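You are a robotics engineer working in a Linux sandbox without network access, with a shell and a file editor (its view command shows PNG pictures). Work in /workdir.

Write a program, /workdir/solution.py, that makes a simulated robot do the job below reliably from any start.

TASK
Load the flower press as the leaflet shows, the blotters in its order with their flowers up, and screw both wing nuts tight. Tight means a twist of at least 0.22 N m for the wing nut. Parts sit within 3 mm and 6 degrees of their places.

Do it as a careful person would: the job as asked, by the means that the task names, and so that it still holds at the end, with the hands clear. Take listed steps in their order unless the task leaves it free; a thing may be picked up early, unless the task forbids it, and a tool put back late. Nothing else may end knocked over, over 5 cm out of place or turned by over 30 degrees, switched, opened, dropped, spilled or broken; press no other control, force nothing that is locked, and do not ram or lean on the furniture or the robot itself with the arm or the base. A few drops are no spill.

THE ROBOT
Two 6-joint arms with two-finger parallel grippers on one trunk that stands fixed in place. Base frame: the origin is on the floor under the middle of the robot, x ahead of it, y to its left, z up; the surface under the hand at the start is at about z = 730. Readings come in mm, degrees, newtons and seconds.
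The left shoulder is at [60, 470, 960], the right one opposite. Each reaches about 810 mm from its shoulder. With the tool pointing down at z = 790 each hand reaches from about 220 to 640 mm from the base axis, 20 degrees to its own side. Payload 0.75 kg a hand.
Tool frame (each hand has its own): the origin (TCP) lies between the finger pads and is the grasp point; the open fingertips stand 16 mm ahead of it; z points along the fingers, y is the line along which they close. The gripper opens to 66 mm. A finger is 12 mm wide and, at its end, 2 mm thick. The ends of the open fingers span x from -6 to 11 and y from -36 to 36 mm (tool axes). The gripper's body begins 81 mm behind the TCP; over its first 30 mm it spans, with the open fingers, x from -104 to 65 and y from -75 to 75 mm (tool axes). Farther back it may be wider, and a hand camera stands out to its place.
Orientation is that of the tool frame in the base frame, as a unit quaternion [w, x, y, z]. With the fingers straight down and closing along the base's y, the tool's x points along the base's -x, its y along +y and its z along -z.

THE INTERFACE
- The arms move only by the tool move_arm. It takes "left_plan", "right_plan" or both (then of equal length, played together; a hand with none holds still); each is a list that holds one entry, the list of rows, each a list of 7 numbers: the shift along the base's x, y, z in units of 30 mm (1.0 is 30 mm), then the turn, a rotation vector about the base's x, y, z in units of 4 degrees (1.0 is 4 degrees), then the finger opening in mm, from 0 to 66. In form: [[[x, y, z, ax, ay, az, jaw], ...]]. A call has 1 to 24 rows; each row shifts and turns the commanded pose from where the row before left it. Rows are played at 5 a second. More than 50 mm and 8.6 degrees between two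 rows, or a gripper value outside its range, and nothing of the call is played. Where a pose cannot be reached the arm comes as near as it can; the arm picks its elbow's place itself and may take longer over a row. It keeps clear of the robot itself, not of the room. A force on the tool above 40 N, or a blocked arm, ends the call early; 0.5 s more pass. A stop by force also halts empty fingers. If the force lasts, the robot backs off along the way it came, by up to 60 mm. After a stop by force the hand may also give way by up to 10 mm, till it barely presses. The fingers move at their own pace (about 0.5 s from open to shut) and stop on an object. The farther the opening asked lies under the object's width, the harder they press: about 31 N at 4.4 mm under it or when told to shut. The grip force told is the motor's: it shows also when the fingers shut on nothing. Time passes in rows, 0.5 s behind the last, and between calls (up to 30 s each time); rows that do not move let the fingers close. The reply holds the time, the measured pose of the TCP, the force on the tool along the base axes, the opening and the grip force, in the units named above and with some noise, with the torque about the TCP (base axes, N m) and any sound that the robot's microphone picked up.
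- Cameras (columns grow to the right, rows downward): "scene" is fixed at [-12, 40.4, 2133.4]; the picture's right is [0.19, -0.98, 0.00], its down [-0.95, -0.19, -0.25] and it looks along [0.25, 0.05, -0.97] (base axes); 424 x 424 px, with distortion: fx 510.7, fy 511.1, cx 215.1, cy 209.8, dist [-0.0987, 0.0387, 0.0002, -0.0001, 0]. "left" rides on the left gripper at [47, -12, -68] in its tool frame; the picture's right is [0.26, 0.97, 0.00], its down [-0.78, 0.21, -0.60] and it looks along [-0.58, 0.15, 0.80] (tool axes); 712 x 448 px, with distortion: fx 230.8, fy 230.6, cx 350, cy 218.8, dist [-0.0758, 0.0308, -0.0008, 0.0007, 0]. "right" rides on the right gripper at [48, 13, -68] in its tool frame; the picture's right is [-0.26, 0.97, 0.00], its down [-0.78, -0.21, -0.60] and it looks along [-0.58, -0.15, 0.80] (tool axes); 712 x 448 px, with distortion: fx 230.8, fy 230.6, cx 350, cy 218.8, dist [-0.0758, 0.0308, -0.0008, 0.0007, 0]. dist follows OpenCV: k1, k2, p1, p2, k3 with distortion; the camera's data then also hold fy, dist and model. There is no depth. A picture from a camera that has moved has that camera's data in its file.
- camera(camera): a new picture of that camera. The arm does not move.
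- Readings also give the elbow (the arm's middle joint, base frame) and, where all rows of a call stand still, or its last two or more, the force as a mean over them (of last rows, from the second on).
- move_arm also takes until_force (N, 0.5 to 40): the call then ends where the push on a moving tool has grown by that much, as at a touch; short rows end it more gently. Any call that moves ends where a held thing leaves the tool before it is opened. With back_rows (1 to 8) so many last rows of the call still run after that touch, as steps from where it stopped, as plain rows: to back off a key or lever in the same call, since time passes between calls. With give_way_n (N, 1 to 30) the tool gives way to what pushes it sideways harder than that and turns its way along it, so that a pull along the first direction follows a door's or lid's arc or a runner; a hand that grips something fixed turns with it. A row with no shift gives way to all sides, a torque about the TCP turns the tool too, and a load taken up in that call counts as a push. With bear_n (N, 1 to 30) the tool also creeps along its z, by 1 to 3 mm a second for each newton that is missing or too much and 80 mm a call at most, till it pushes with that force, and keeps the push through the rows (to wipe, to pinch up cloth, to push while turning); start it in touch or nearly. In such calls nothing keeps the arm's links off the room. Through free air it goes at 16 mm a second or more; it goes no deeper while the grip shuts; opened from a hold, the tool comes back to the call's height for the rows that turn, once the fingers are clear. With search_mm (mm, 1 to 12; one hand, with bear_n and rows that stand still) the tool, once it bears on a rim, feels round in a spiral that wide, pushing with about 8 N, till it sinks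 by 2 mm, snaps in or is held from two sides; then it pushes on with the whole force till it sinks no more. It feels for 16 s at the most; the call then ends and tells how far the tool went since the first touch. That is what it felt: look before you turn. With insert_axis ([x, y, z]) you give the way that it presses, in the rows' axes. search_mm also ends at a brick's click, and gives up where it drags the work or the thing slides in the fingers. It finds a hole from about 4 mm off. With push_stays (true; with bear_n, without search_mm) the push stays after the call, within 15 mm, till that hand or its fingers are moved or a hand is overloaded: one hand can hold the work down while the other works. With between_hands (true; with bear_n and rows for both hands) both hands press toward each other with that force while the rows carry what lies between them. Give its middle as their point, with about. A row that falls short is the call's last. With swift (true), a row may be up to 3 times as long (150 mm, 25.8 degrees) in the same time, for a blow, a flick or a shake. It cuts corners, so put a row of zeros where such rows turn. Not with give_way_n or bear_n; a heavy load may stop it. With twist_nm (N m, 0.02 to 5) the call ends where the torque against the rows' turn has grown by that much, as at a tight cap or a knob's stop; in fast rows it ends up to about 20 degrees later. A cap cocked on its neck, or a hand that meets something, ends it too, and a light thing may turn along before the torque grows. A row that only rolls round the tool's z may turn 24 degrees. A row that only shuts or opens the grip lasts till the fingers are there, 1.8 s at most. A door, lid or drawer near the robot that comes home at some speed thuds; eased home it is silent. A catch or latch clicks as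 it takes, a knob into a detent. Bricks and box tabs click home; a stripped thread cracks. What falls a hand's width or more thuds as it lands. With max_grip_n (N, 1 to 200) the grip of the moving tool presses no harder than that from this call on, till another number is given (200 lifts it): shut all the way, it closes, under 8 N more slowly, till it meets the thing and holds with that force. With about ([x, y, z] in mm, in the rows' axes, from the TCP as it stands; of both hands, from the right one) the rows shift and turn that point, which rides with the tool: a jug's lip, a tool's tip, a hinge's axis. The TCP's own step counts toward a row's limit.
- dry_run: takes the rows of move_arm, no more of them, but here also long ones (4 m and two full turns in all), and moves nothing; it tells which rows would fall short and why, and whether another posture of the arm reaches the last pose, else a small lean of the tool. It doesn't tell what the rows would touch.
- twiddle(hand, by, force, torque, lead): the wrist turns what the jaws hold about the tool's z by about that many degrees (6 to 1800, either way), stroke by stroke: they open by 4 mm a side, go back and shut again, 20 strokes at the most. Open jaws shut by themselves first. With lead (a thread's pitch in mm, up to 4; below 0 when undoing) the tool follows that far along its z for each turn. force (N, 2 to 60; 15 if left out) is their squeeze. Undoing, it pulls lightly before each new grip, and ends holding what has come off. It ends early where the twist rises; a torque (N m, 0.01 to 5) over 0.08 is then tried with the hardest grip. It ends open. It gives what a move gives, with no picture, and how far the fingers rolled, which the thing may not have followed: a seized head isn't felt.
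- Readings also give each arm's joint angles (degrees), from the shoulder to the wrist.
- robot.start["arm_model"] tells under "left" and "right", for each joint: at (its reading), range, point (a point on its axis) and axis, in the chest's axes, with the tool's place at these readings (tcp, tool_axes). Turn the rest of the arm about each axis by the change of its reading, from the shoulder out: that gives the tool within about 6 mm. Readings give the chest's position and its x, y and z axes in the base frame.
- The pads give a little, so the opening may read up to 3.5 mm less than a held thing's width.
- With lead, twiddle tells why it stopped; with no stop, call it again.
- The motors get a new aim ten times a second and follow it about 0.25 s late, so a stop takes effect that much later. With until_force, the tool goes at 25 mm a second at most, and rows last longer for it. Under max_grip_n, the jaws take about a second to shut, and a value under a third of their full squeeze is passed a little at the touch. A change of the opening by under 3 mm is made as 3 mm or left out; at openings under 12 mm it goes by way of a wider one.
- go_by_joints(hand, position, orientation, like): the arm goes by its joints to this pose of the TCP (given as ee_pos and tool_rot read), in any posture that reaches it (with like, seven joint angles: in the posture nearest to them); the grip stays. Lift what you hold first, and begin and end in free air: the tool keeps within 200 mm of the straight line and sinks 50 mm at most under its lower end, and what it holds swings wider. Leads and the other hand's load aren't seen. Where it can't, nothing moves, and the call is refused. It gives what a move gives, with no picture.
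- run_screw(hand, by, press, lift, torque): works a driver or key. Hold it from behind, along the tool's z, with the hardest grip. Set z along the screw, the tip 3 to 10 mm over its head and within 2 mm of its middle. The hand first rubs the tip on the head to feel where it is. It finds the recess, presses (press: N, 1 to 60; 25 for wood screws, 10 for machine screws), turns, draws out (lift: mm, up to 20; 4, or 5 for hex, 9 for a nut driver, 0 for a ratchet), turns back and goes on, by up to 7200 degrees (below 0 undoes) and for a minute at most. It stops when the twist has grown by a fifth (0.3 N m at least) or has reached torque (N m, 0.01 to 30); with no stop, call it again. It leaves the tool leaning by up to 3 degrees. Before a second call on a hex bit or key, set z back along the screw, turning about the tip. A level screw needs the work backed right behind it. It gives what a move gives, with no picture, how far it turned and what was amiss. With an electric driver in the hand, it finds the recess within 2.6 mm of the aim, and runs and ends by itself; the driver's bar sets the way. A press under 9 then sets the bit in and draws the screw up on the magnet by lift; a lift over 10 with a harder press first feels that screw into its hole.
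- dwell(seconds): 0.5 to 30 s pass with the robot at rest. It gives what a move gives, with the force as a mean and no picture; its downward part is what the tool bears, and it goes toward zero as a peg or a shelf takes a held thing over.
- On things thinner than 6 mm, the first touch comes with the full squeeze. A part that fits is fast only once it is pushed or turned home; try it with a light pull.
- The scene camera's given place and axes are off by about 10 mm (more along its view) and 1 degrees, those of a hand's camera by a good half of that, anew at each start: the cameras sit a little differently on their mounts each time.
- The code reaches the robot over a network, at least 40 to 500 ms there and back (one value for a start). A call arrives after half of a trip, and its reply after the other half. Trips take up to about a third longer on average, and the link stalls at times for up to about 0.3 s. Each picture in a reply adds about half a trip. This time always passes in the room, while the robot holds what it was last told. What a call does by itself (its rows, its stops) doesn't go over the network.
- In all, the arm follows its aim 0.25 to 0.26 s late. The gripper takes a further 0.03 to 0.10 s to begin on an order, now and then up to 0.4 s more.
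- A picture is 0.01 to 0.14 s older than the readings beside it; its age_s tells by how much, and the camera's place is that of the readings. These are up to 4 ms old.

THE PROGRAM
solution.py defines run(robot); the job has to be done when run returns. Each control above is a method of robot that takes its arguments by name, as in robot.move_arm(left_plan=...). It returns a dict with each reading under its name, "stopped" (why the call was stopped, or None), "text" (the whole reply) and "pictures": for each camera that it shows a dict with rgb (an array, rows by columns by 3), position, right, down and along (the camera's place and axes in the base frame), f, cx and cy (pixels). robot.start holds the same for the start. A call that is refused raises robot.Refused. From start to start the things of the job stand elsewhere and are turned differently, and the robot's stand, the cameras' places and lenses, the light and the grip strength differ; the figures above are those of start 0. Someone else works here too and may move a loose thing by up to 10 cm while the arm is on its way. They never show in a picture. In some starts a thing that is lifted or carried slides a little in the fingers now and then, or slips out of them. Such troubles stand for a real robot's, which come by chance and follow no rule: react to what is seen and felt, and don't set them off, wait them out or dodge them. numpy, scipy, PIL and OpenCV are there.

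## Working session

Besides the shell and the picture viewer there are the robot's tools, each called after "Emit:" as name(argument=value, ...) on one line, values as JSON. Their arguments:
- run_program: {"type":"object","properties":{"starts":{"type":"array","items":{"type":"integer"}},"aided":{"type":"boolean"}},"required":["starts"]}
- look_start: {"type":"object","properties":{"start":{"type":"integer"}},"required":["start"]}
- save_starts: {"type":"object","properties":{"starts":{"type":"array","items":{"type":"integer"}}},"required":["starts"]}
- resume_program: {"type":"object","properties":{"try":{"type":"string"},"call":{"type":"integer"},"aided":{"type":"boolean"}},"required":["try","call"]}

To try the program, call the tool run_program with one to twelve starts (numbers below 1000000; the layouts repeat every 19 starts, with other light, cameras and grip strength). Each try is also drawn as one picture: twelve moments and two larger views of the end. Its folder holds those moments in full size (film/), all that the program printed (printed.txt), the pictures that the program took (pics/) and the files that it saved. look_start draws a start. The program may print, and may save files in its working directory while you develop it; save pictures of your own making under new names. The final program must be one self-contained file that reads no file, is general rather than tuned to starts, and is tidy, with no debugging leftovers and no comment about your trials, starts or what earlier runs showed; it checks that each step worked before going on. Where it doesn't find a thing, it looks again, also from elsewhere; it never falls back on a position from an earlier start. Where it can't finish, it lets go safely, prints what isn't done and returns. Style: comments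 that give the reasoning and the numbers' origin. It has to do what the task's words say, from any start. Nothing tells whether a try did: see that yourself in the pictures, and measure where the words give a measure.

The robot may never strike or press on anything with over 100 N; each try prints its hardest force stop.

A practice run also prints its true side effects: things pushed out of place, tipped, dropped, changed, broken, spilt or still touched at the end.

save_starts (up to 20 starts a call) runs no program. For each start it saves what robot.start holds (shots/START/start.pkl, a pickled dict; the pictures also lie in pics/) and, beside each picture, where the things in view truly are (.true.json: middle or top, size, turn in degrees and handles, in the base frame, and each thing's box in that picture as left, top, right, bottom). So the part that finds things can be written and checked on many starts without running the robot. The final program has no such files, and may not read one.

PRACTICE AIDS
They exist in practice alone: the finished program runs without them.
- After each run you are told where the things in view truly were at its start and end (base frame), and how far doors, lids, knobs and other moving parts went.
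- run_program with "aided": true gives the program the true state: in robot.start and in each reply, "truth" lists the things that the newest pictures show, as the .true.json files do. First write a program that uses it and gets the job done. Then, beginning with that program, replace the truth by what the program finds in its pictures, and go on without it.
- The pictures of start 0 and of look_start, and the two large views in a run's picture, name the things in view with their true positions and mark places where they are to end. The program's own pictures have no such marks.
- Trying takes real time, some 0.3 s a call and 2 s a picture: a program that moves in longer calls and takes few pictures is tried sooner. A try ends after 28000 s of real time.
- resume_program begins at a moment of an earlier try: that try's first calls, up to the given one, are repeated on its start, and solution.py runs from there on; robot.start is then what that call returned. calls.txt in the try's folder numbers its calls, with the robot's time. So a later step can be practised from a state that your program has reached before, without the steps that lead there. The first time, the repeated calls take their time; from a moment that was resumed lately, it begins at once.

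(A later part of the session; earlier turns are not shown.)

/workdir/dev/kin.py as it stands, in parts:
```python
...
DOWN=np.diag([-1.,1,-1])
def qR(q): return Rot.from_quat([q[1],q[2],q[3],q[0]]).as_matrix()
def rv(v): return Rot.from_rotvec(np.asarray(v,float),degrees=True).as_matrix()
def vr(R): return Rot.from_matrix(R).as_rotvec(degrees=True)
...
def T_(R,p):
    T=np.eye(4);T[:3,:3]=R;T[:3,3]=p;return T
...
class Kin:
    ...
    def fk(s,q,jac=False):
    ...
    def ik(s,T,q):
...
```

View /workdir/tmp/a.png

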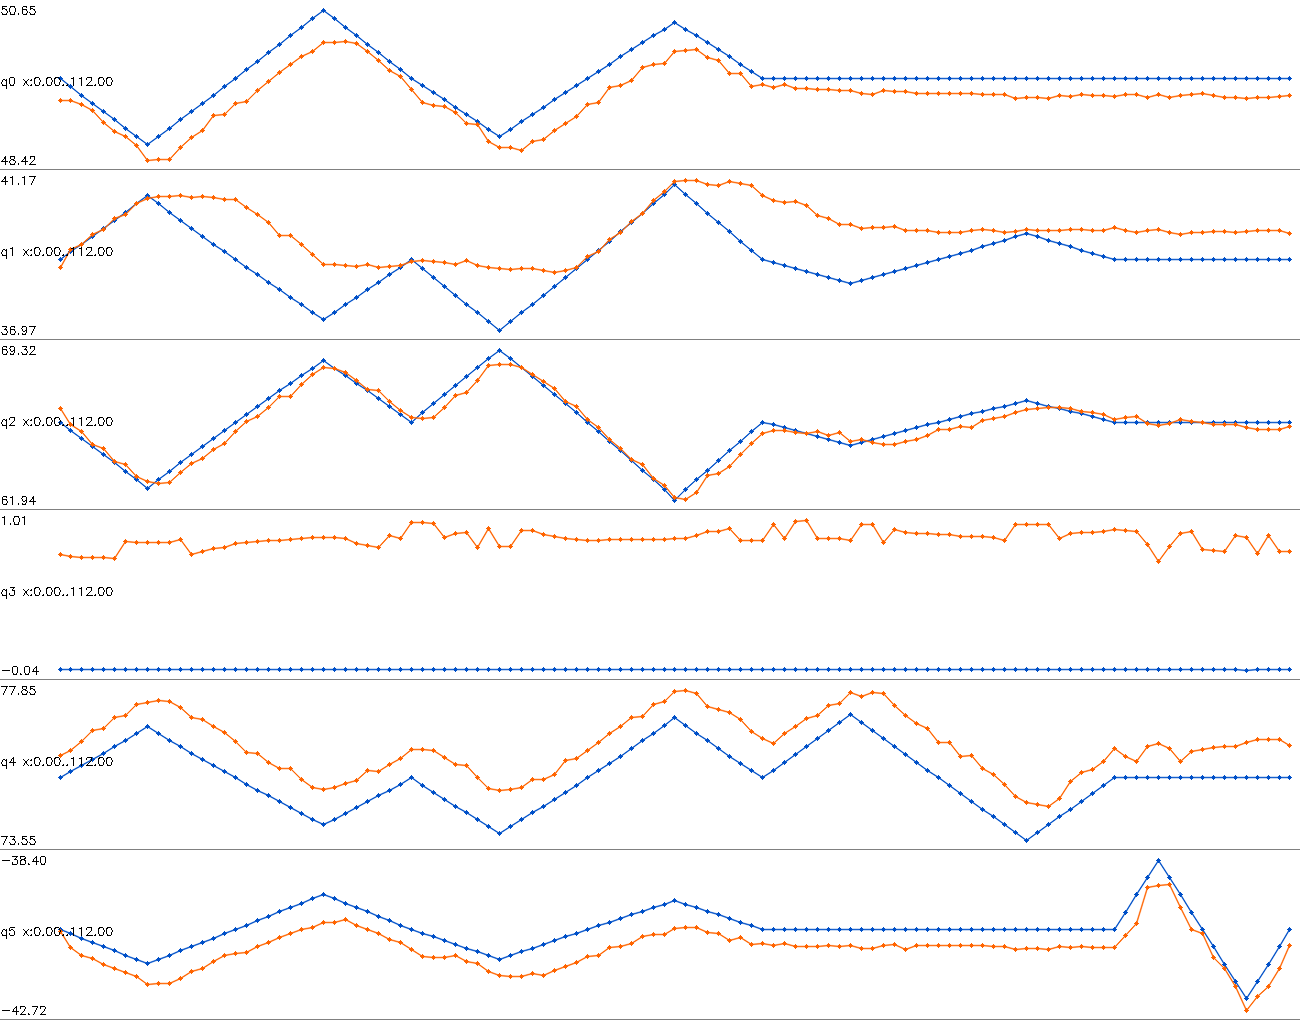

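View /workdir/tmp/b.png

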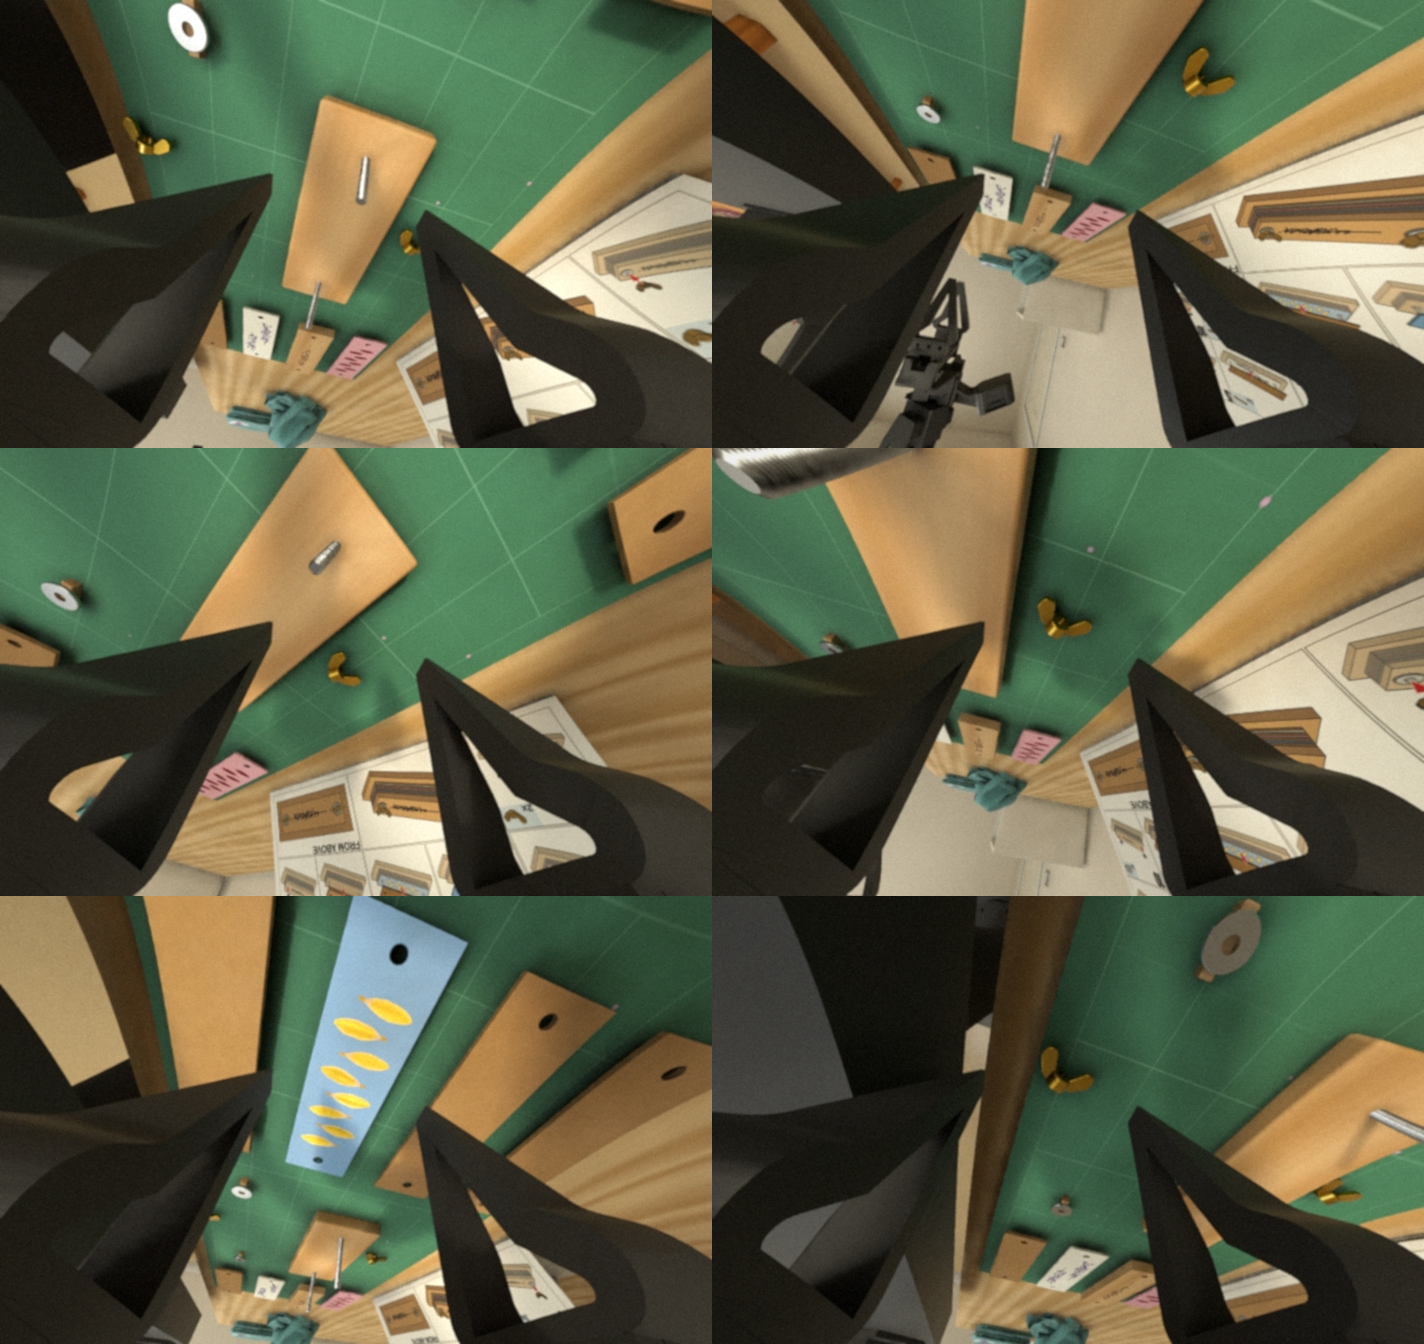

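```bash
cd /workdir; cat > dev/trk0.py <<'EOF'
import cv2
from kin import *
class Pic:
    def __init__(s,p):
        s.p=p; s.rgb=p['rgb']; s.im=cv2.GaussianBlur(p['rgb'].astype(np.float32),(0,0),0.7)
        s.T=T_(Rot.from_matrix(np.c_[p['right'],p['down'],p['along']]).as_matrix(),p['position'])
        s.f=np.array([p['f'],p.get('fy',p['f'])]); s.c=np.array([p['cx'],p['cy']]); s.d=np.array(p['dist'])
        s.H,s.W=s.rgb.shape[:2]
    def px(s,Pc):
        z=np.maximum(Pc[...,2],1e-3); x=Pc[...,0]/z; y=Pc[...,1]/z; r2=np.minimum(x*x+y*y,30); k1,k2,p1,p2,k3=s.d
        g=1+r2*(k1+r2*(k2+r2*k3))
        return np.stack([x*g+2*p1*x*y+p2*(r2+2*x*x),y*g+p1*(r2+2*y*y)+2*p2*x*y],-1)*s.f+s.c
    def proj(s,P,T): return s.px((P-T[:3,3])@T[:3,:3])
    def at(s,uv,im=None):
        uv=uv.astype(np.float32)
        return cv2.remap(s.im if im is None else im,uv[...,0],uv[...,1],cv2.INTER_LINEAR,borderMode=cv2.BORDER_REPLICATE)
def green(c): return (c[...,1]-np.maximum(c[...,0],c[...,2]))/(c[...,1]+10)
def box_edges(c,size,C,step=6):
    """silhouette samples of an axis-aligned box"""
    h=np.array(size)/2; P=[];Tn=[];N=[]
    for ax in(0,1):
        for sg in(-1,1):
            o=1-ax; vis=(C[ax]-c[ax])*sg>h[ax]
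            t=np.arange(-h[o]+3,h[o]-2,step); p=np.zeros((len(t),3)); p[:,o]=t;p[:,ax]=sg*h[ax];p[:,2]=-h[2] if vis else h[2]
            P.append(p+c); Tn.append(np.tile(np.eye(3)[o],(len(t),1))); N.append(np.tile(sg*np.eye(3)[ax],(len(t),1)))
    return np.vstack(P),np.vstack(Tn),np.vstack(N)
def normals(pic,T,P,Tn,N):
    uv=pic.proj(P,T); t=pic.proj(P+Tn*.1,T)-uv; t/=np.linalg.norm(t,axis=1)[:,None]+1e-12
    n=np.c_[t[:,1],-t[:,0]]; n*=np.sign(((pic.proj(P+N*.1,T)-uv)*n).sum(1))[:,None]
    ok=(uv>3).all(1)&(uv<[pic.W-4,pic.H-4]).all(1)&(((P-T[:3,3])@T[:3,2])>10)
    return uv,n,ok
def search(pic,uv,n,L):
    t=np.arange(-L-3,L+3.1,.5); c=pic.at(uv[:,None]+n[:,None]*t[None,:,None])
    g=green(c); gr=np.linalg.norm(c[:,7:-5]-c[:,5:-7],axis=2)
    ok=(g[:,12:]>.16)&(g[:,:-12]<.10)&(c[:,:-12].max(2)>70)
    t=t[6:-6]; sc=gr*ok*np.exp(-.5*(t/L)**2)
    i=np.clip(sc.argmax(1),1,len(t)-2); k=np.arange(len(i))
    a,b,cc=gr[k,i-1],gr[k,i],gr[k,i+1]
    off=np.clip(.5*(a-cc)/np.minimum(a-2*b+cc,-1e-6),-1,1)
    return t[i]+off*.5,sc[k,i]>5
def inc(T,x): return T@T_(rv(x[3:]),x[:3])
def localize(pic,boxes,T,Ls=(30,20,12,8,5,3,3),ret=False):
    T0=T.copy()
    for L in Ls:
        E=[box_edges(np.array(c,float),s,T[:3,3]) for c,s in boxes]
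        idx=np.concatenate([np.full(len(e[0]),i) for i,e in enumerate(E)])
        P,Tn,N=[np.vstack([e[k] for e in E]) for k in range(3)]
        uv,n,ok=normals(pic,T,P,Tn,N); P,uv,n,idx=P[ok],uv[ok],n[ok],idx[ok]
        d,ok=search(pic,uv,n,L); P,uv,n,d,idx=P[ok],uv[ok],n[ok],d[ok],idx[ok]
        tgt=uv+n*d[:,None]
        dist=np.linalg.norm(P-T[:3,3],axis=1)
        for it in range(4):
            r=((pic.proj(P,T)-tgt)*n).sum(1)
            Jm=np.stack([(((pic.proj(P,inc(T,e*1e-3))-tgt)*n).sum(1)-r)/1e-3 for e in np.eye(6)],1)
            w=1/(1+(r/max(.5,L/5))**2)**2*np.minimum(1,(200/dist))**2
            D=np.linalg.inv(T0)@T; x0=np.r_[D[:3,3],vr(D[:3,:3])]; Wp=np.diag([1/100]*3+[1/16]*3)*max(.3,L/3)**2
            T=inc(T,-np.linalg.solve(Jm.T@(w[:,None]*Jm)+Wp,Jm.T@(w*r)+Wp@x0))
    if ret: return T,dict(P=P,tgt=tgt,n=n,r=r,idx=idx)
    return T,r
def draw(pic,T,boxes,tgt=None,z=1):
    im=cv2.resize(pic.rgb[:,:,::-1],None,fx=z,fy=z,interpolation=cv2.INTER_CUBIC)
    for c,s in boxes:
        P,_,_=box_edges(np.array(c,float),s,T[:3,3],3)
        P=P[((P-T[:3,3])@T[:3,2])>10]
        for u in pic.proj(P,T): 
            if abs(u).max()<2000: cv2.circle(im,tuple(((u+.5)*z-.5).round().astype(int).tolist()),0,(0,0,255),-1)
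    if tgt is not None:
        for u in tgt: cv2.circle(im,tuple(((u+.5)*z-.5).round().astype(int).tolist()),1,(255,255,0),-1)
    return im
def scene_boxes(bx,by):
    B=[([bx+20,by,746],[80,210,14])]
    for y,th in((280,(4,3.5,4,4)),(-280,(4,3.5,12,3.5))):
        for k in range(4): B.append(([bx+(k-1.5)*83,by+y,749+th[k]/2],[52,180,th[k]]))
    return B
EOF
cat > tmp/an2.py <<'EOF'
import sys; sys.path.insert(0,'dev')
from trk0 import *
np.set_printoptions(suppress=True,linewidth=200,precision=2)
D=pickle.load(open('runs/004_start1/log.pkl','rb'));S=D['start']
B=scene_boxes(380,30);ims=[]
for e in D['log']:
    if e['k']!='pic': continue
    pic=Pic(e['pic']); T,o=localize(pic,B,pic.T,ret=True)
    r=e['r'];Tm=T_(qR(r['left_tool_rot']),r['left_ee_pos'])
    X=np.linalg.inv(Tm)@pic.T
    Tt=T@np.linalg.inv(X)
    print(len(ims),np.array(r['left_joint angles'])[J],'n',(abs(o['r'])<1).sum(),'%.2f'%np.median(abs(o['r'])),'dp',Tt[:3,3]-Tm[:3,3],'dw',vr(Tt[:3,:3]@Tm[:3,:3].T),'tool',Tm[:3,:3].T@(Tt[:3,3]-Tm[:3,3]),vr(Tm[:3,:3].T@Tt[:3,:3]))
    ims.append(draw(pic,T,B,o['tgt']))
print(X)
s=[ims[i] for i in (0,8,11,13,17,20)]
cv2.imwrite('tmp/b.png',np.vstack([np.hstack(s[r*2:r*2+2]) for r in range(3)]))
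EOF
python3 tmp/an2.py
```

```text
0 [ 49.3  38.7  66.5   0.8  76.  -40.4] n 291 0.17 dp [-3.17  7.72  2.11] dw [-3.88  3.45  1.78] tool [ 7.76 -3.15 -2.  ] [ 3.5  -3.89 -1.67]
1 [ 48.5  40.7  62.8   0.8  77.6 -41.9] n 288 0.16 dp [-2.77  7.85  2.47] dw [-3.88  3.49  1.66] tool [ 7.85 -2.84 -2.39] [ 3.49 -3.92 -1.56]
2 [ 50.2  38.8  68.4   0.9  75.1 -40.2] n 292 0.18 dp [-3.11  7.7   2.27] dw [-3.82  3.34  1.93] tool [ 7.74 -3.2  -2.  ] [ 3.37 -3.89 -1.72]
3 [ 48.6  38.7  68.6   0.9  75.  -41.8] n 287 0.19 dp [-3.2   7.72  2.2 ] dw [-3.89  3.23  1.94] tool [ 7.76 -3.28 -1.93] [ 3.27 -3.96 -1.73]
4 [ 50.   41.1  62.    0.9  77.8 -40.3] n 289 0.19 dp [-3.06  7.89  2.42] dw [-3.87  3.39  1.58] tool [ 7.88 -3.14 -2.32] [ 3.38 -3.91 -1.48]
5 [ 49.4  40.   64.8   0.9  77.8 -40.9] n 294 0.16 dp [-3.37  7.63  2.12] dw [-3.88  3.36  1.75] tool [ 7.67 -3.45 -1.81] [ 3.4  -3.95 -1.51]
6 [ 49.4  39.7  66.4   0.9  74.6 -40.9] n 285 0.20 dp [-2.8   7.69  2.21] dw [-3.86  3.41  1.85] tool [ 7.69 -2.85 -2.16] [ 3.41 -3.9  -1.77]
7 [ 49.4  39.7  65.5   0.8  76.4 -40.8] n 290 0.18 dp [-3.63  7.86  1.97] dw [-3.93  3.24  1.77] tool [ 7.88 -3.68 -1.8 ] [ 3.26 -3.98 -1.63]
8 [ 46.4  36.5  78.5   0.8  67.2 -43.7] n 275 0.16 dp [-2.08  8.1   1.31] dw [-3.97  3.37  2.54] tool [ 8.13 -2.1  -1.09] [ 3.43 -4.05 -2.34]
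9 [ 45.   34.3  83.   18.7  52.1 -55.3] n 227 0.14 dp [ 3.12 10.24  3.34] dw [-3.97  2.78  2.85] tool [ 8.58  2.95 -6.58] [ 1.74 -4.08 -3.45]
10 [ 44.8  34.2  84.3  31.3  44.7 -64.8] n 203 0.16 dp [ 5.74 10.51  4.01] dw [-3.97  2.26  3.05] tool [ 7.12  5.59 -8.8 ] [ 0.46 -4.04 -3.69]
11 [49.4 32.4 81.5 -0.2 66.1 49.5] n 230 0.27 dp [-10.72  -1.05   1.94] dw [-3.82  2.97  2.27] tool [10.71 -1.05 -1.96] [ 3.82  2.98 -2.27]
12 [56.9 32.7 81.1 -0.3 66.4 57. ] n 215 0.36 dp [-10.02  -0.43   3.64] dw [-3.58  4.26  2.13] tool [10.   -0.42 -3.68] [ 3.57  4.26 -2.13]
13 [ 44.8  44.5  65.5   0.6  70.4 -15.5] n 105 0.11 dp [-5.45  6.38  2.37] dw [-3.97  3.23  2.16] tool [ 8.26 -1.55 -2.32] [ 4.79 -1.84 -2.11]
14 [ 40.6  50.3  62.   13.8  59.8 -55.4] n 151 0.21 dp [1.91 3.88 3.26] dw [-4.2   2.3   2.45] tool [ 2.91  1.84 -4.18] [ 1.64 -4.25 -2.85]
15 [ 40.7  47.7  58.6  13.2  66.9 -53.6] n 185 0.18 dp [0.39 5.18 4.14] dw [-4.35  2.12  1.95] tool [ 4.02  0.2  -5.29] [ 1.62 -4.43 -2.22]
16 [ 20.9  17.  108.4   1.1  56.6 -69.7] n 445 0.28 dp [-0.69  5.85  0.75] dw [-4.05  1.39  3.36] tool [ 5.85 -0.7  -0.75] [ 1.39 -4.17 -3.21]
17 [ 26.   12.6 127.5   1.1  41.5 -65. ] n 327 0.31 dp [-0.62  6.59  0.5 ] dw [-3.31  1.42  4.26] tool [ 6.58 -0.65 -0.48] [ 1.41 -3.44 -4.15]
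18 [ 32.1  13.4 125.3  -1.4  41.9 123.1] n 150 0.27 dp [ 0.57 -7.61  1.  ] dw [-3.68  1.6   4.15] tool [ 7.59 -0.57 -1.15] [-1.68  3.68 -4.12]
19 [ 51.5  12.6 121.2   1.3  47.1 -39.1] n 261 0.27 dp [-3.32  6.01  1.9 ] dw [-2.92  2.75  3.9 ] tool [ 6.02 -3.35 -1.81] [ 2.76 -3.01 -3.83]
20 [ 66.3  30.3  98.2   1.4  52.1 -24.5] n 176 0.27 dp [-4.17  3.24 -0.19] dw [-2.8   3.39  3.79] tool [ 3.25 -4.16  0.27] [ 3.4  -2.87 -3.74]
21 [ 66.4  30.3  98.2   1.3  51.9 -19.9] n 188 0.29 dp [-4.98  6.79 -0.4 ] dw [-2.84  3.26  3.74] tool [ 7.17 -4.41  0.47] [ 3.48 -2.64 -3.69]
22 [  65.8   32.    95.6    0.    54.3 -129.6] n 7 0.12 dp [-0.4  -0.35  0.23] dw [0.74 0.09 1.42] tool [-0.3   0.44 -0.23] [ 0.66 -0.32 -1.42]
23 [ 54.6  23.4 110.2   0.8  48.8 -91.9] n 105 0.20 dp [4.31 4.19 0.61] dw [-2.79  4.06  3.97] tool [ 5.91 -1.08 -0.65] [-0.09 -5.08 -3.77]
24 [ 31.5  12.5  93.    0.9  76.  -24.4] n 261 0.19 dp [-7.3   3.07  1.67] dw [-4.56  2.36  1.78] tool [ 6.68 -4.33 -1.45] [ 4.55 -2.47 -1.65]
25 [ 31.5  12.4  92.7   0.8  76.5 -24.4] n 243 0.23 dp [-6.82  0.91  1.05] dw [-4.05  2.47  1.79] tool [ 4.63 -5.14 -0.84] [ 4.36 -1.98 -1.66]
26 [ 31.5  12.4  92.5   0.8  76.7 -24.4] n 292 0.24 dp [-7.02  3.31  1.73] dw [-4.59  2.42  1.73] tool [ 6.72 -3.96 -1.51] [ 4.62 -2.46 -1.58]
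27 [ 31.5  12.3  92.5   0.8  76.4 -24.4] n 350 0.21 dp [-6.66  3.61  1.83] dw [-4.6   2.52  1.71] tool [ 6.76 -3.5  -1.67] [ 4.69 -2.41 -1.59]
28 [ 31.5  12.3  92.5   0.7  76.4 -24.4] n 461 0.20 dp [-6.54  3.81  1.87] dw [-4.63  2.55  1.71] tool [ 6.86 -3.28 -1.71] [ 4.74 -2.42 -1.59]
29 [ 31.5  12.3  92.5   0.9  76.5 -24.4] n 257 0.20 dp [-7.36  2.93  1.59] dw [-4.5   2.29  1.75] tool [ 6.59 -4.46 -1.4 ] [ 4.45 -2.47 -1.64]
[[  0.26  -0.78  -0.58  47.77]
 [  0.97   0.21   0.15 -13.14]
 [ -0.    -0.6    0.8  -68.11]
 [  0.     0.     0.     1.  ]]
```

View /workdir/tmp/b.png

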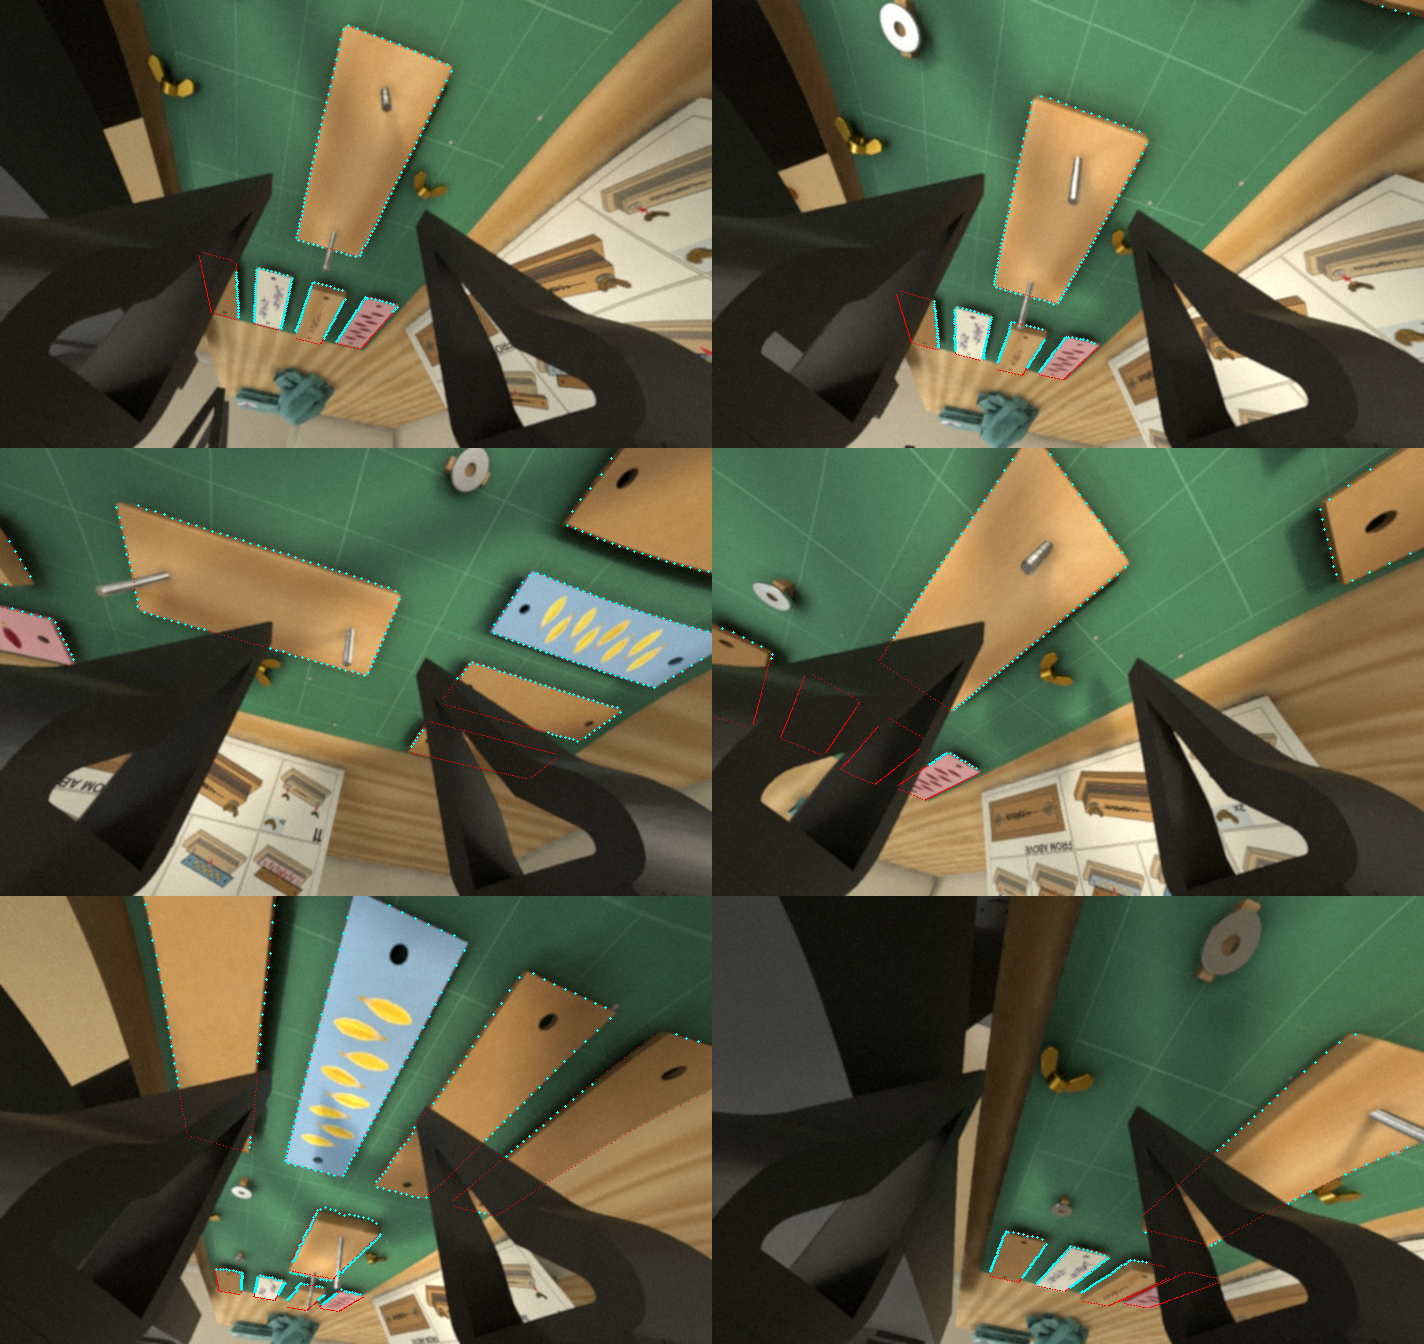

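```bash
cd /workdir; cat > tmp/an3.py <<'EOF'
import sys; sys.path.insert(0,'dev')
from trk0 import *
from scipy.optimize import least_squares
np.set_printoptions(suppress=True,linewidth=200,precision=2)
D=pickle.load(open('runs/004_start1/log.pkl','rb'));S=D['start']
B=scene_boxes(380,30);O=[];K=Kin(S,'left')
Xs=[]
for e in D['log']:
    if e['k']!='pic': continue
    pic=Pic(e['pic']); r=e['r'];Tm=T_(qR(r['left_tool_rot']),r['left_ee_pos']); Xs.append(np.linalg.inv(Tm)@pic.T)
X=T_(Rot.from_matrix(np.array(Xs)[:,:3,:3]).mean().as_matrix(),np.mean(Xs,0)[:3,3]);print(X,np.std(Xs,0))
for e in D['log']:
    if e['k']!='pic': continue
    pic=Pic(e['pic']); T,o=localize(pic,B,pic.T,ret=True)
    T,o=localize(pic,B,T,(5,3,3),ret=True)
    if (abs(o['r'])<1).sum()<100: continue
    q=K.ik(pic.T@np.linalg.inv(X),np.array(e['r']['left_joint angles'])[J])
    O.append((q,T))
O=O[:24]
def grav(q):
    T,Jm=K.fk(q,True); w=T[:3,3]-200*T[:3,2]
    g=np.zeros(6)
    # tool COM ~ 120 behind tcp
    c=T[:3,3]-120*T[:3,2]
    Jc=Jm[:3]+np.cross(Jm[3:].T,c-T[:3,3]).T*np.pi/180
    return -Jc[2]*180/np.pi/500
for mode in range(5):
    def model(x,q):
        dq=x[:6].copy()
        if mode in(1,3,4): dq=dq+x[18:24]*grav(q)
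        if mode in(2,3): dq=dq+x[24:30]*(q-O[0][0])/60
        if mode==4: dq=dq+x[24:30]*np.sin(np.radians(q))+x[30:36]*np.cos(np.radians(q))
        return T_(rv(x[9:12]),x[6:9])@inc(K.fk(q+dq)@X,x[12:18])
    def res(x):
        R=[]
        for q,T in O:
            M=model(x,q); a=T@np.r_[0,0,100,1]; b=M@np.r_[0,0,100,1]
            R+=[(a-b)[:3],vr(T[:3,:3]@M[:3,:3].T)*3]
        return np.r_[np.concatenate(R),x/np.r_[[3]*6,[5]*3,[.5]*3,[5]*3,[.7]*3,[1]*18]*.2]
    s=least_squares(res,np.zeros(36),loss='soft_l1')
    R=s.fun[:-36].reshape(-1,6);print(mode,np.sqrt((R**2).mean(0)));print(s.x.reshape(-1,6))
    if mode in(0,1): print(R)
EOF
python3 tmp/an3.py
```

```text
[[  0.26  -0.78  -0.58  47.38]
 [  0.97   0.21   0.15 -12.98]
 [ -0.    -0.6    0.8  -68.14]
 [  0.     0.     0.     1.  ]] [[0.   0.   0.   0.26]
 [0.   0.   0.   0.29]
 [0.   0.   0.   0.17]
 [0.   0.   0.   0.  ]]
0 [0.44 1.19 0.75 0.52 0.65 0.34]
[[-1.36  0.22 -0.52  5.15 -0.16 -1.12]
 [-2.09 -0.89 -1.51 -0.34  0.08  0.2 ]
 [ 1.42 -3.64 -7.18  0.12 -0.01  0.04]
 [ 0.    0.    0.    0.    0.    0.  ]
 [ 0.    0.    0.    0.    0.    0.  ]
 [ 0.    0.    0.    0.    0.    0.  ]]
[[-0.11  0.11 -0.02  0.06 -0.23  0.11]
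 [ 0.21  0.16  0.21  0.21  0.13  0.19]
 [ 0.07  0.38 -0.1   0.   -0.54  0.06]
 [ 0.13  0.4   0.1   0.14 -0.12  0.07]
 [ 0.08  0.15  0.12 -0.01 -0.45  0.06]
 [-0.18  0.17 -0.18  0.16 -0.47  0.15]
 [ 0.32 -0.01  0.16  0.13  0.07  0.08]
 [-0.35  0.31 -0.27 -0.09 -0.6   0.14]
 [ 0.63  0.96 -0.42 -0.28  0.99 -0.05]
 [ 0.6   1.83  0.04 -0.41  0.91 -0.09]
 [ 0.02  0.75  0.41 -0.69  0.2  -0.13]
 [-0.89 -0.19 -0.47  0.02 -1.26 -0.6 ]
 [ 0.24  0.32  0.78 -0.64  1.3  -1.01]
 [ 0.34 -0.17  0.36  0.34  0.16 -0.01]
 [ 0.45 -3.9  -0.24 -0.37  0.08  0.11]
 [ 0.37 -1.96 -0.08 -0.33 -0.16  0.22]
 [-0.09 -0.58  0.41  0.98  0.92 -0.13]
 [-0.09 -0.22  0.41  0.38  0.99 -0.33]
 [ 0.13  0.21  0.37 -0.28  0.43 -0.32]
 [ 0.01  0.1   0.53  0.13  0.17 -0.19]
 [-1.17 -3.   -1.9  -1.06 -0.58  0.9 ]
 [-0.79  0.06 -2.76 -1.5  -1.09  0.35]
 [-0.37 -0.39 -0.02  0.52  0.33 -0.03]
 [-0.13 -0.2  -0.02  0.38  0.49 -0.05]]
1 [0.43 1.19 0.73 0.51 0.63 0.34]
[[-1.37  0.48 -0.62  5.12 -0.19 -1.12]
 [-1.94 -0.96 -1.66 -0.35  0.05  0.19]
 [ 1.47 -3.25 -7.74  0.12 -0.03  0.02]
 [ 0.   -0.14  0.07 -2.12 -2.13  0.  ]
 [ 0.    0.    0.    0.    0.    0.  ]
 [ 0.    0.    0.    0.    0.    0.  ]]
[[-0.09  0.12 -0.03  0.02 -0.22  0.13]
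 [ 0.23  0.17  0.19  0.17  0.14  0.2 ]
 [ 0.09  0.39 -0.09 -0.06 -0.54  0.08]
 [ 0.15  0.4   0.11  0.08 -0.12  0.08]
 [ 0.1   0.17  0.11 -0.04 -0.43  0.07]
 [-0.15  0.17 -0.18  0.1  -0.48  0.17]
 [ 0.33  0.    0.15  0.09  0.08  0.1 ]
 [-0.33  0.32 -0.28 -0.14 -0.6   0.16]
 [ 0.65  0.94 -0.39 -0.34  0.97 -0.02]
 [ 0.54  1.85  0.03 -0.24  0.91 -0.22]
 [-0.09  0.67  0.39 -0.48  0.18 -0.36]
 [-0.86 -0.15 -0.44  0.02 -1.13 -0.58]
 [ 0.29  0.38  0.83 -0.64  1.44 -0.98]
 [ 0.37 -0.21  0.33  0.35  0.2   0.01]
 [ 0.44 -3.91 -0.35 -0.19  0.11  0.03]
 [ 0.38 -1.93 -0.19 -0.15 -0.16  0.14]
 [-0.11 -0.68  0.45  0.92  0.78 -0.09]
 [-0.08 -0.3   0.45  0.3   0.83 -0.28]
 [ 0.15  0.22  0.41 -0.44  0.47 -0.25]
 [ 0.02  0.13  0.61  0.    0.1  -0.14]
 [-1.13 -2.96 -1.77 -1.14 -0.57  0.93]
 [-0.75  0.1  -2.62 -1.57 -1.07  0.39]
 [-0.45 -0.39  0.02  0.47  0.25 -0.01]
 [-0.21 -0.2   0.01  0.33  0.41 -0.04]]
2 [0.47 1.18 0.68 0.47 0.63 0.3 ]
[[-1.3   0.6  -1.01  5.14 -0.07 -1.07]
 [-2.53  0.28 -1.52 -0.33  0.07  0.25]
 [ 1.5  -3.05 -8.    0.13 -0.03  0.02]
 [ 0.    0.   -0.   -0.   -0.   -0.  ]
 [-0.23 -0.02  0.23  0.32  0.34 -0.08]
 [ 0.    0.    0.    0.    0.    0.  ]]
3 [0.47 1.15 0.68 0.48 0.61 0.3 ]
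[[-1.31  0.78 -1.74  5.15 -0.07 -1.07]
 [-2.34  0.32 -0.76 -0.35  0.04  0.23]
 [ 1.49 -3.3  -7.58  0.14 -0.03  0.02]
 [ 0.   -0.08  1.09 -0.46 -1.99  0.  ]
 [-0.26  0.09  0.43  0.27  0.25 -0.08]
 [ 0.    0.    0.    0.    0.    0.  ]]
4 [0.31 1.09 0.61 0.51 0.61 0.32]
[[ 0.44  1.35 -1.86  3.7   2.41 -1.08]
 [-2.21  0.5  -0.54 -0.38 -0.01  0.17]
 [ 1.52 -3.41 -7.35  0.16 -0.03  0.01]
 [ 0.    0.13  0.1  -0.47 -1.02  0.  ]
 [-1.45 -0.3   0.7   0.56 -2.09 -0.16]
 [-1.07 -0.59 -0.37  1.44 -1.46 -0.06]]
```

```bash
cd /workdir; cat > tmp/an4.py <<'EOF'
import sys; sys.path.insert(0,'dev')
from trk0 import *
np.set_printoptions(suppress=True,linewidth=200,precision=2)
for h in('left','right'):
  for i in range(0,19,3):
    S=pickle.load(open(f'shots/{i}/start.pkl','rb'))
    pic=Pic(S['pictures'][h]);Tm=T_(qR(S[h+'_tool_rot']),S[h+'_ee_pos']);X=np.linalg.inv(Tm)@pic.T
    print(h,i,X[:3,3],vr(X[:3,:3]),pic.f,pic.c,pic.d*100,vr(Tm[:3,:3]@DOWN.T))
D=pickle.load(open('runs/004_start1/log.pkl','rb'))
P=[e for e in D['log'] if e['k']=='pic']
ims=[]
for e in [P[0],P[-5],P[-4],P[-3],P[-2]]:
    print(e['r']['left_opening'])
    im=(255*(e['pic']['rgb'][:,:,::-1]/255.)**.55).astype(np.uint8)
    ims.append(cv2.resize(im[130:330,200:500],None,fx=2.3,fy=2.3,interpolation=cv2.INTER_CUBIC))
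im=cv2.imread('runs/003_start1/pics/010_right.png');im=(255*(im/255.)**.55).astype(np.uint8)
ims.append(cv2.resize(im[130:330,200:500],None,fx=2.3,fy=2.3,interpolation=cv2.INTER_CUBIC))
cv2.imwrite('tmp/b.png',np.vstack([np.hstack(ims[r*2:r*2+2]) for r in range(3)]))
EOF
python3 tmp/an4.py
```

```text
left 0 [ 47.1  -12.22 -68.29] [-31.14 -23.94  72.62] [230.8 230.6] [350.  218.8] [-7.58  3.08 -0.08  0.07  0.  ] [ 0.23  0.69 -0.11]
left 3 [ 48.21 -12.28 -68.31] [-31.2  -24.05  72.36] [230.8 230.6] [350.  218.8] [-7.58  3.08 -0.08  0.07  0.  ] [ 0.34  0.8  -0.23]
left 6 [ 47.86 -13.31 -68.26] [-31.21 -24.    72.41] [230.8 230.6] [350.  218.8] [-7.58  3.08 -0.08  0.07  0.  ] [ 0.57  0.57 -0.11]
left 9 [ 47.83 -13.22 -68.19] [-31.3  -23.9   72.52] [230.8 230.6] [350.  218.8] [-7.58  3.08 -0.08  0.07  0.  ] [ 0.23  0.8  -0.11]
left 12 [ 46.44 -12.39 -65.7 ] [-31.15 -23.97  72.39] [230.8 230.6] [350.  218.8] [-7.58  3.08 -0.08  0.07  0.  ] [ 0.69  0.69 -0.23]
left 15 [ 47.89 -12.88 -68.11] [-31.09 -24.02  72.29] [230.8 230.6] [350.  218.8] [-7.58  3.08 -0.08  0.07  0.  ] [ 0.34  0.69 -0.11]
left 18 [ 47.8  -12.88 -68.21] [-31.21 -24.04  72.37] [230.8 230.6] [350.  218.8] [-7.58  3.08 -0.08  0.07  0.  ] [ 0.34  0.69 -0.11]
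right 0 [ 48.15  12.95 -66.6 ] [-25.74 -33.38 101.03] [230.8 230.6] [350.  218.8] [-7.58  3.08 -0.08  0.07  0.  ] [-0.8   0.46  0.34]
right 3 [ 47.26  12.05 -66.8 ] [-25.73 -33.4  100.82] [230.8 230.6] [350.  218.8] [-7.58  3.08 -0.08  0.07  0.  ] [-0.8   0.46  0.34]
right 6 [ 46.88  12.85 -66.51] [-25.73 -33.42 100.8 ] [230.8 230.6] [350.  218.8] [-7.58  3.08 -0.08  0.07  0.  ] [-0.8   0.46  0.23]
right 9 [ 46.88  12.72 -66.64] [-25.74 -33.33 100.85] [230.8 230.6] [350.  218.8] [-7.58  3.08 -0.08  0.07  0.  ] [-0.92  0.46  0.23]
right 12 [ 47.05  12.45 -67.1 ] [-25.68 -33.35 100.69] [230.8 230.6] [350.  218.8] [-7.58  3.08 -0.08  0.07  0.  ] [-0.8   0.34  0.23]
right 15 [ 47.03  12.54 -67.12] [-25.71 -33.4  100.8 ] [230.8 230.6] [350.  218.8] [-7.58  3.08 -0.08  0.07  0.  ] [-0.8   0.69  0.34]
right 18 [ 47.42  12.92 -66.84] [-25.87 -33.38 100.77] [230.8 230.6] [350.  218.8] [-7.58  3.08 -0.08  0.07  0.  ] [-0.92  0.57  0.23]
65.9
50.0
35.9
14.0
0.0
```

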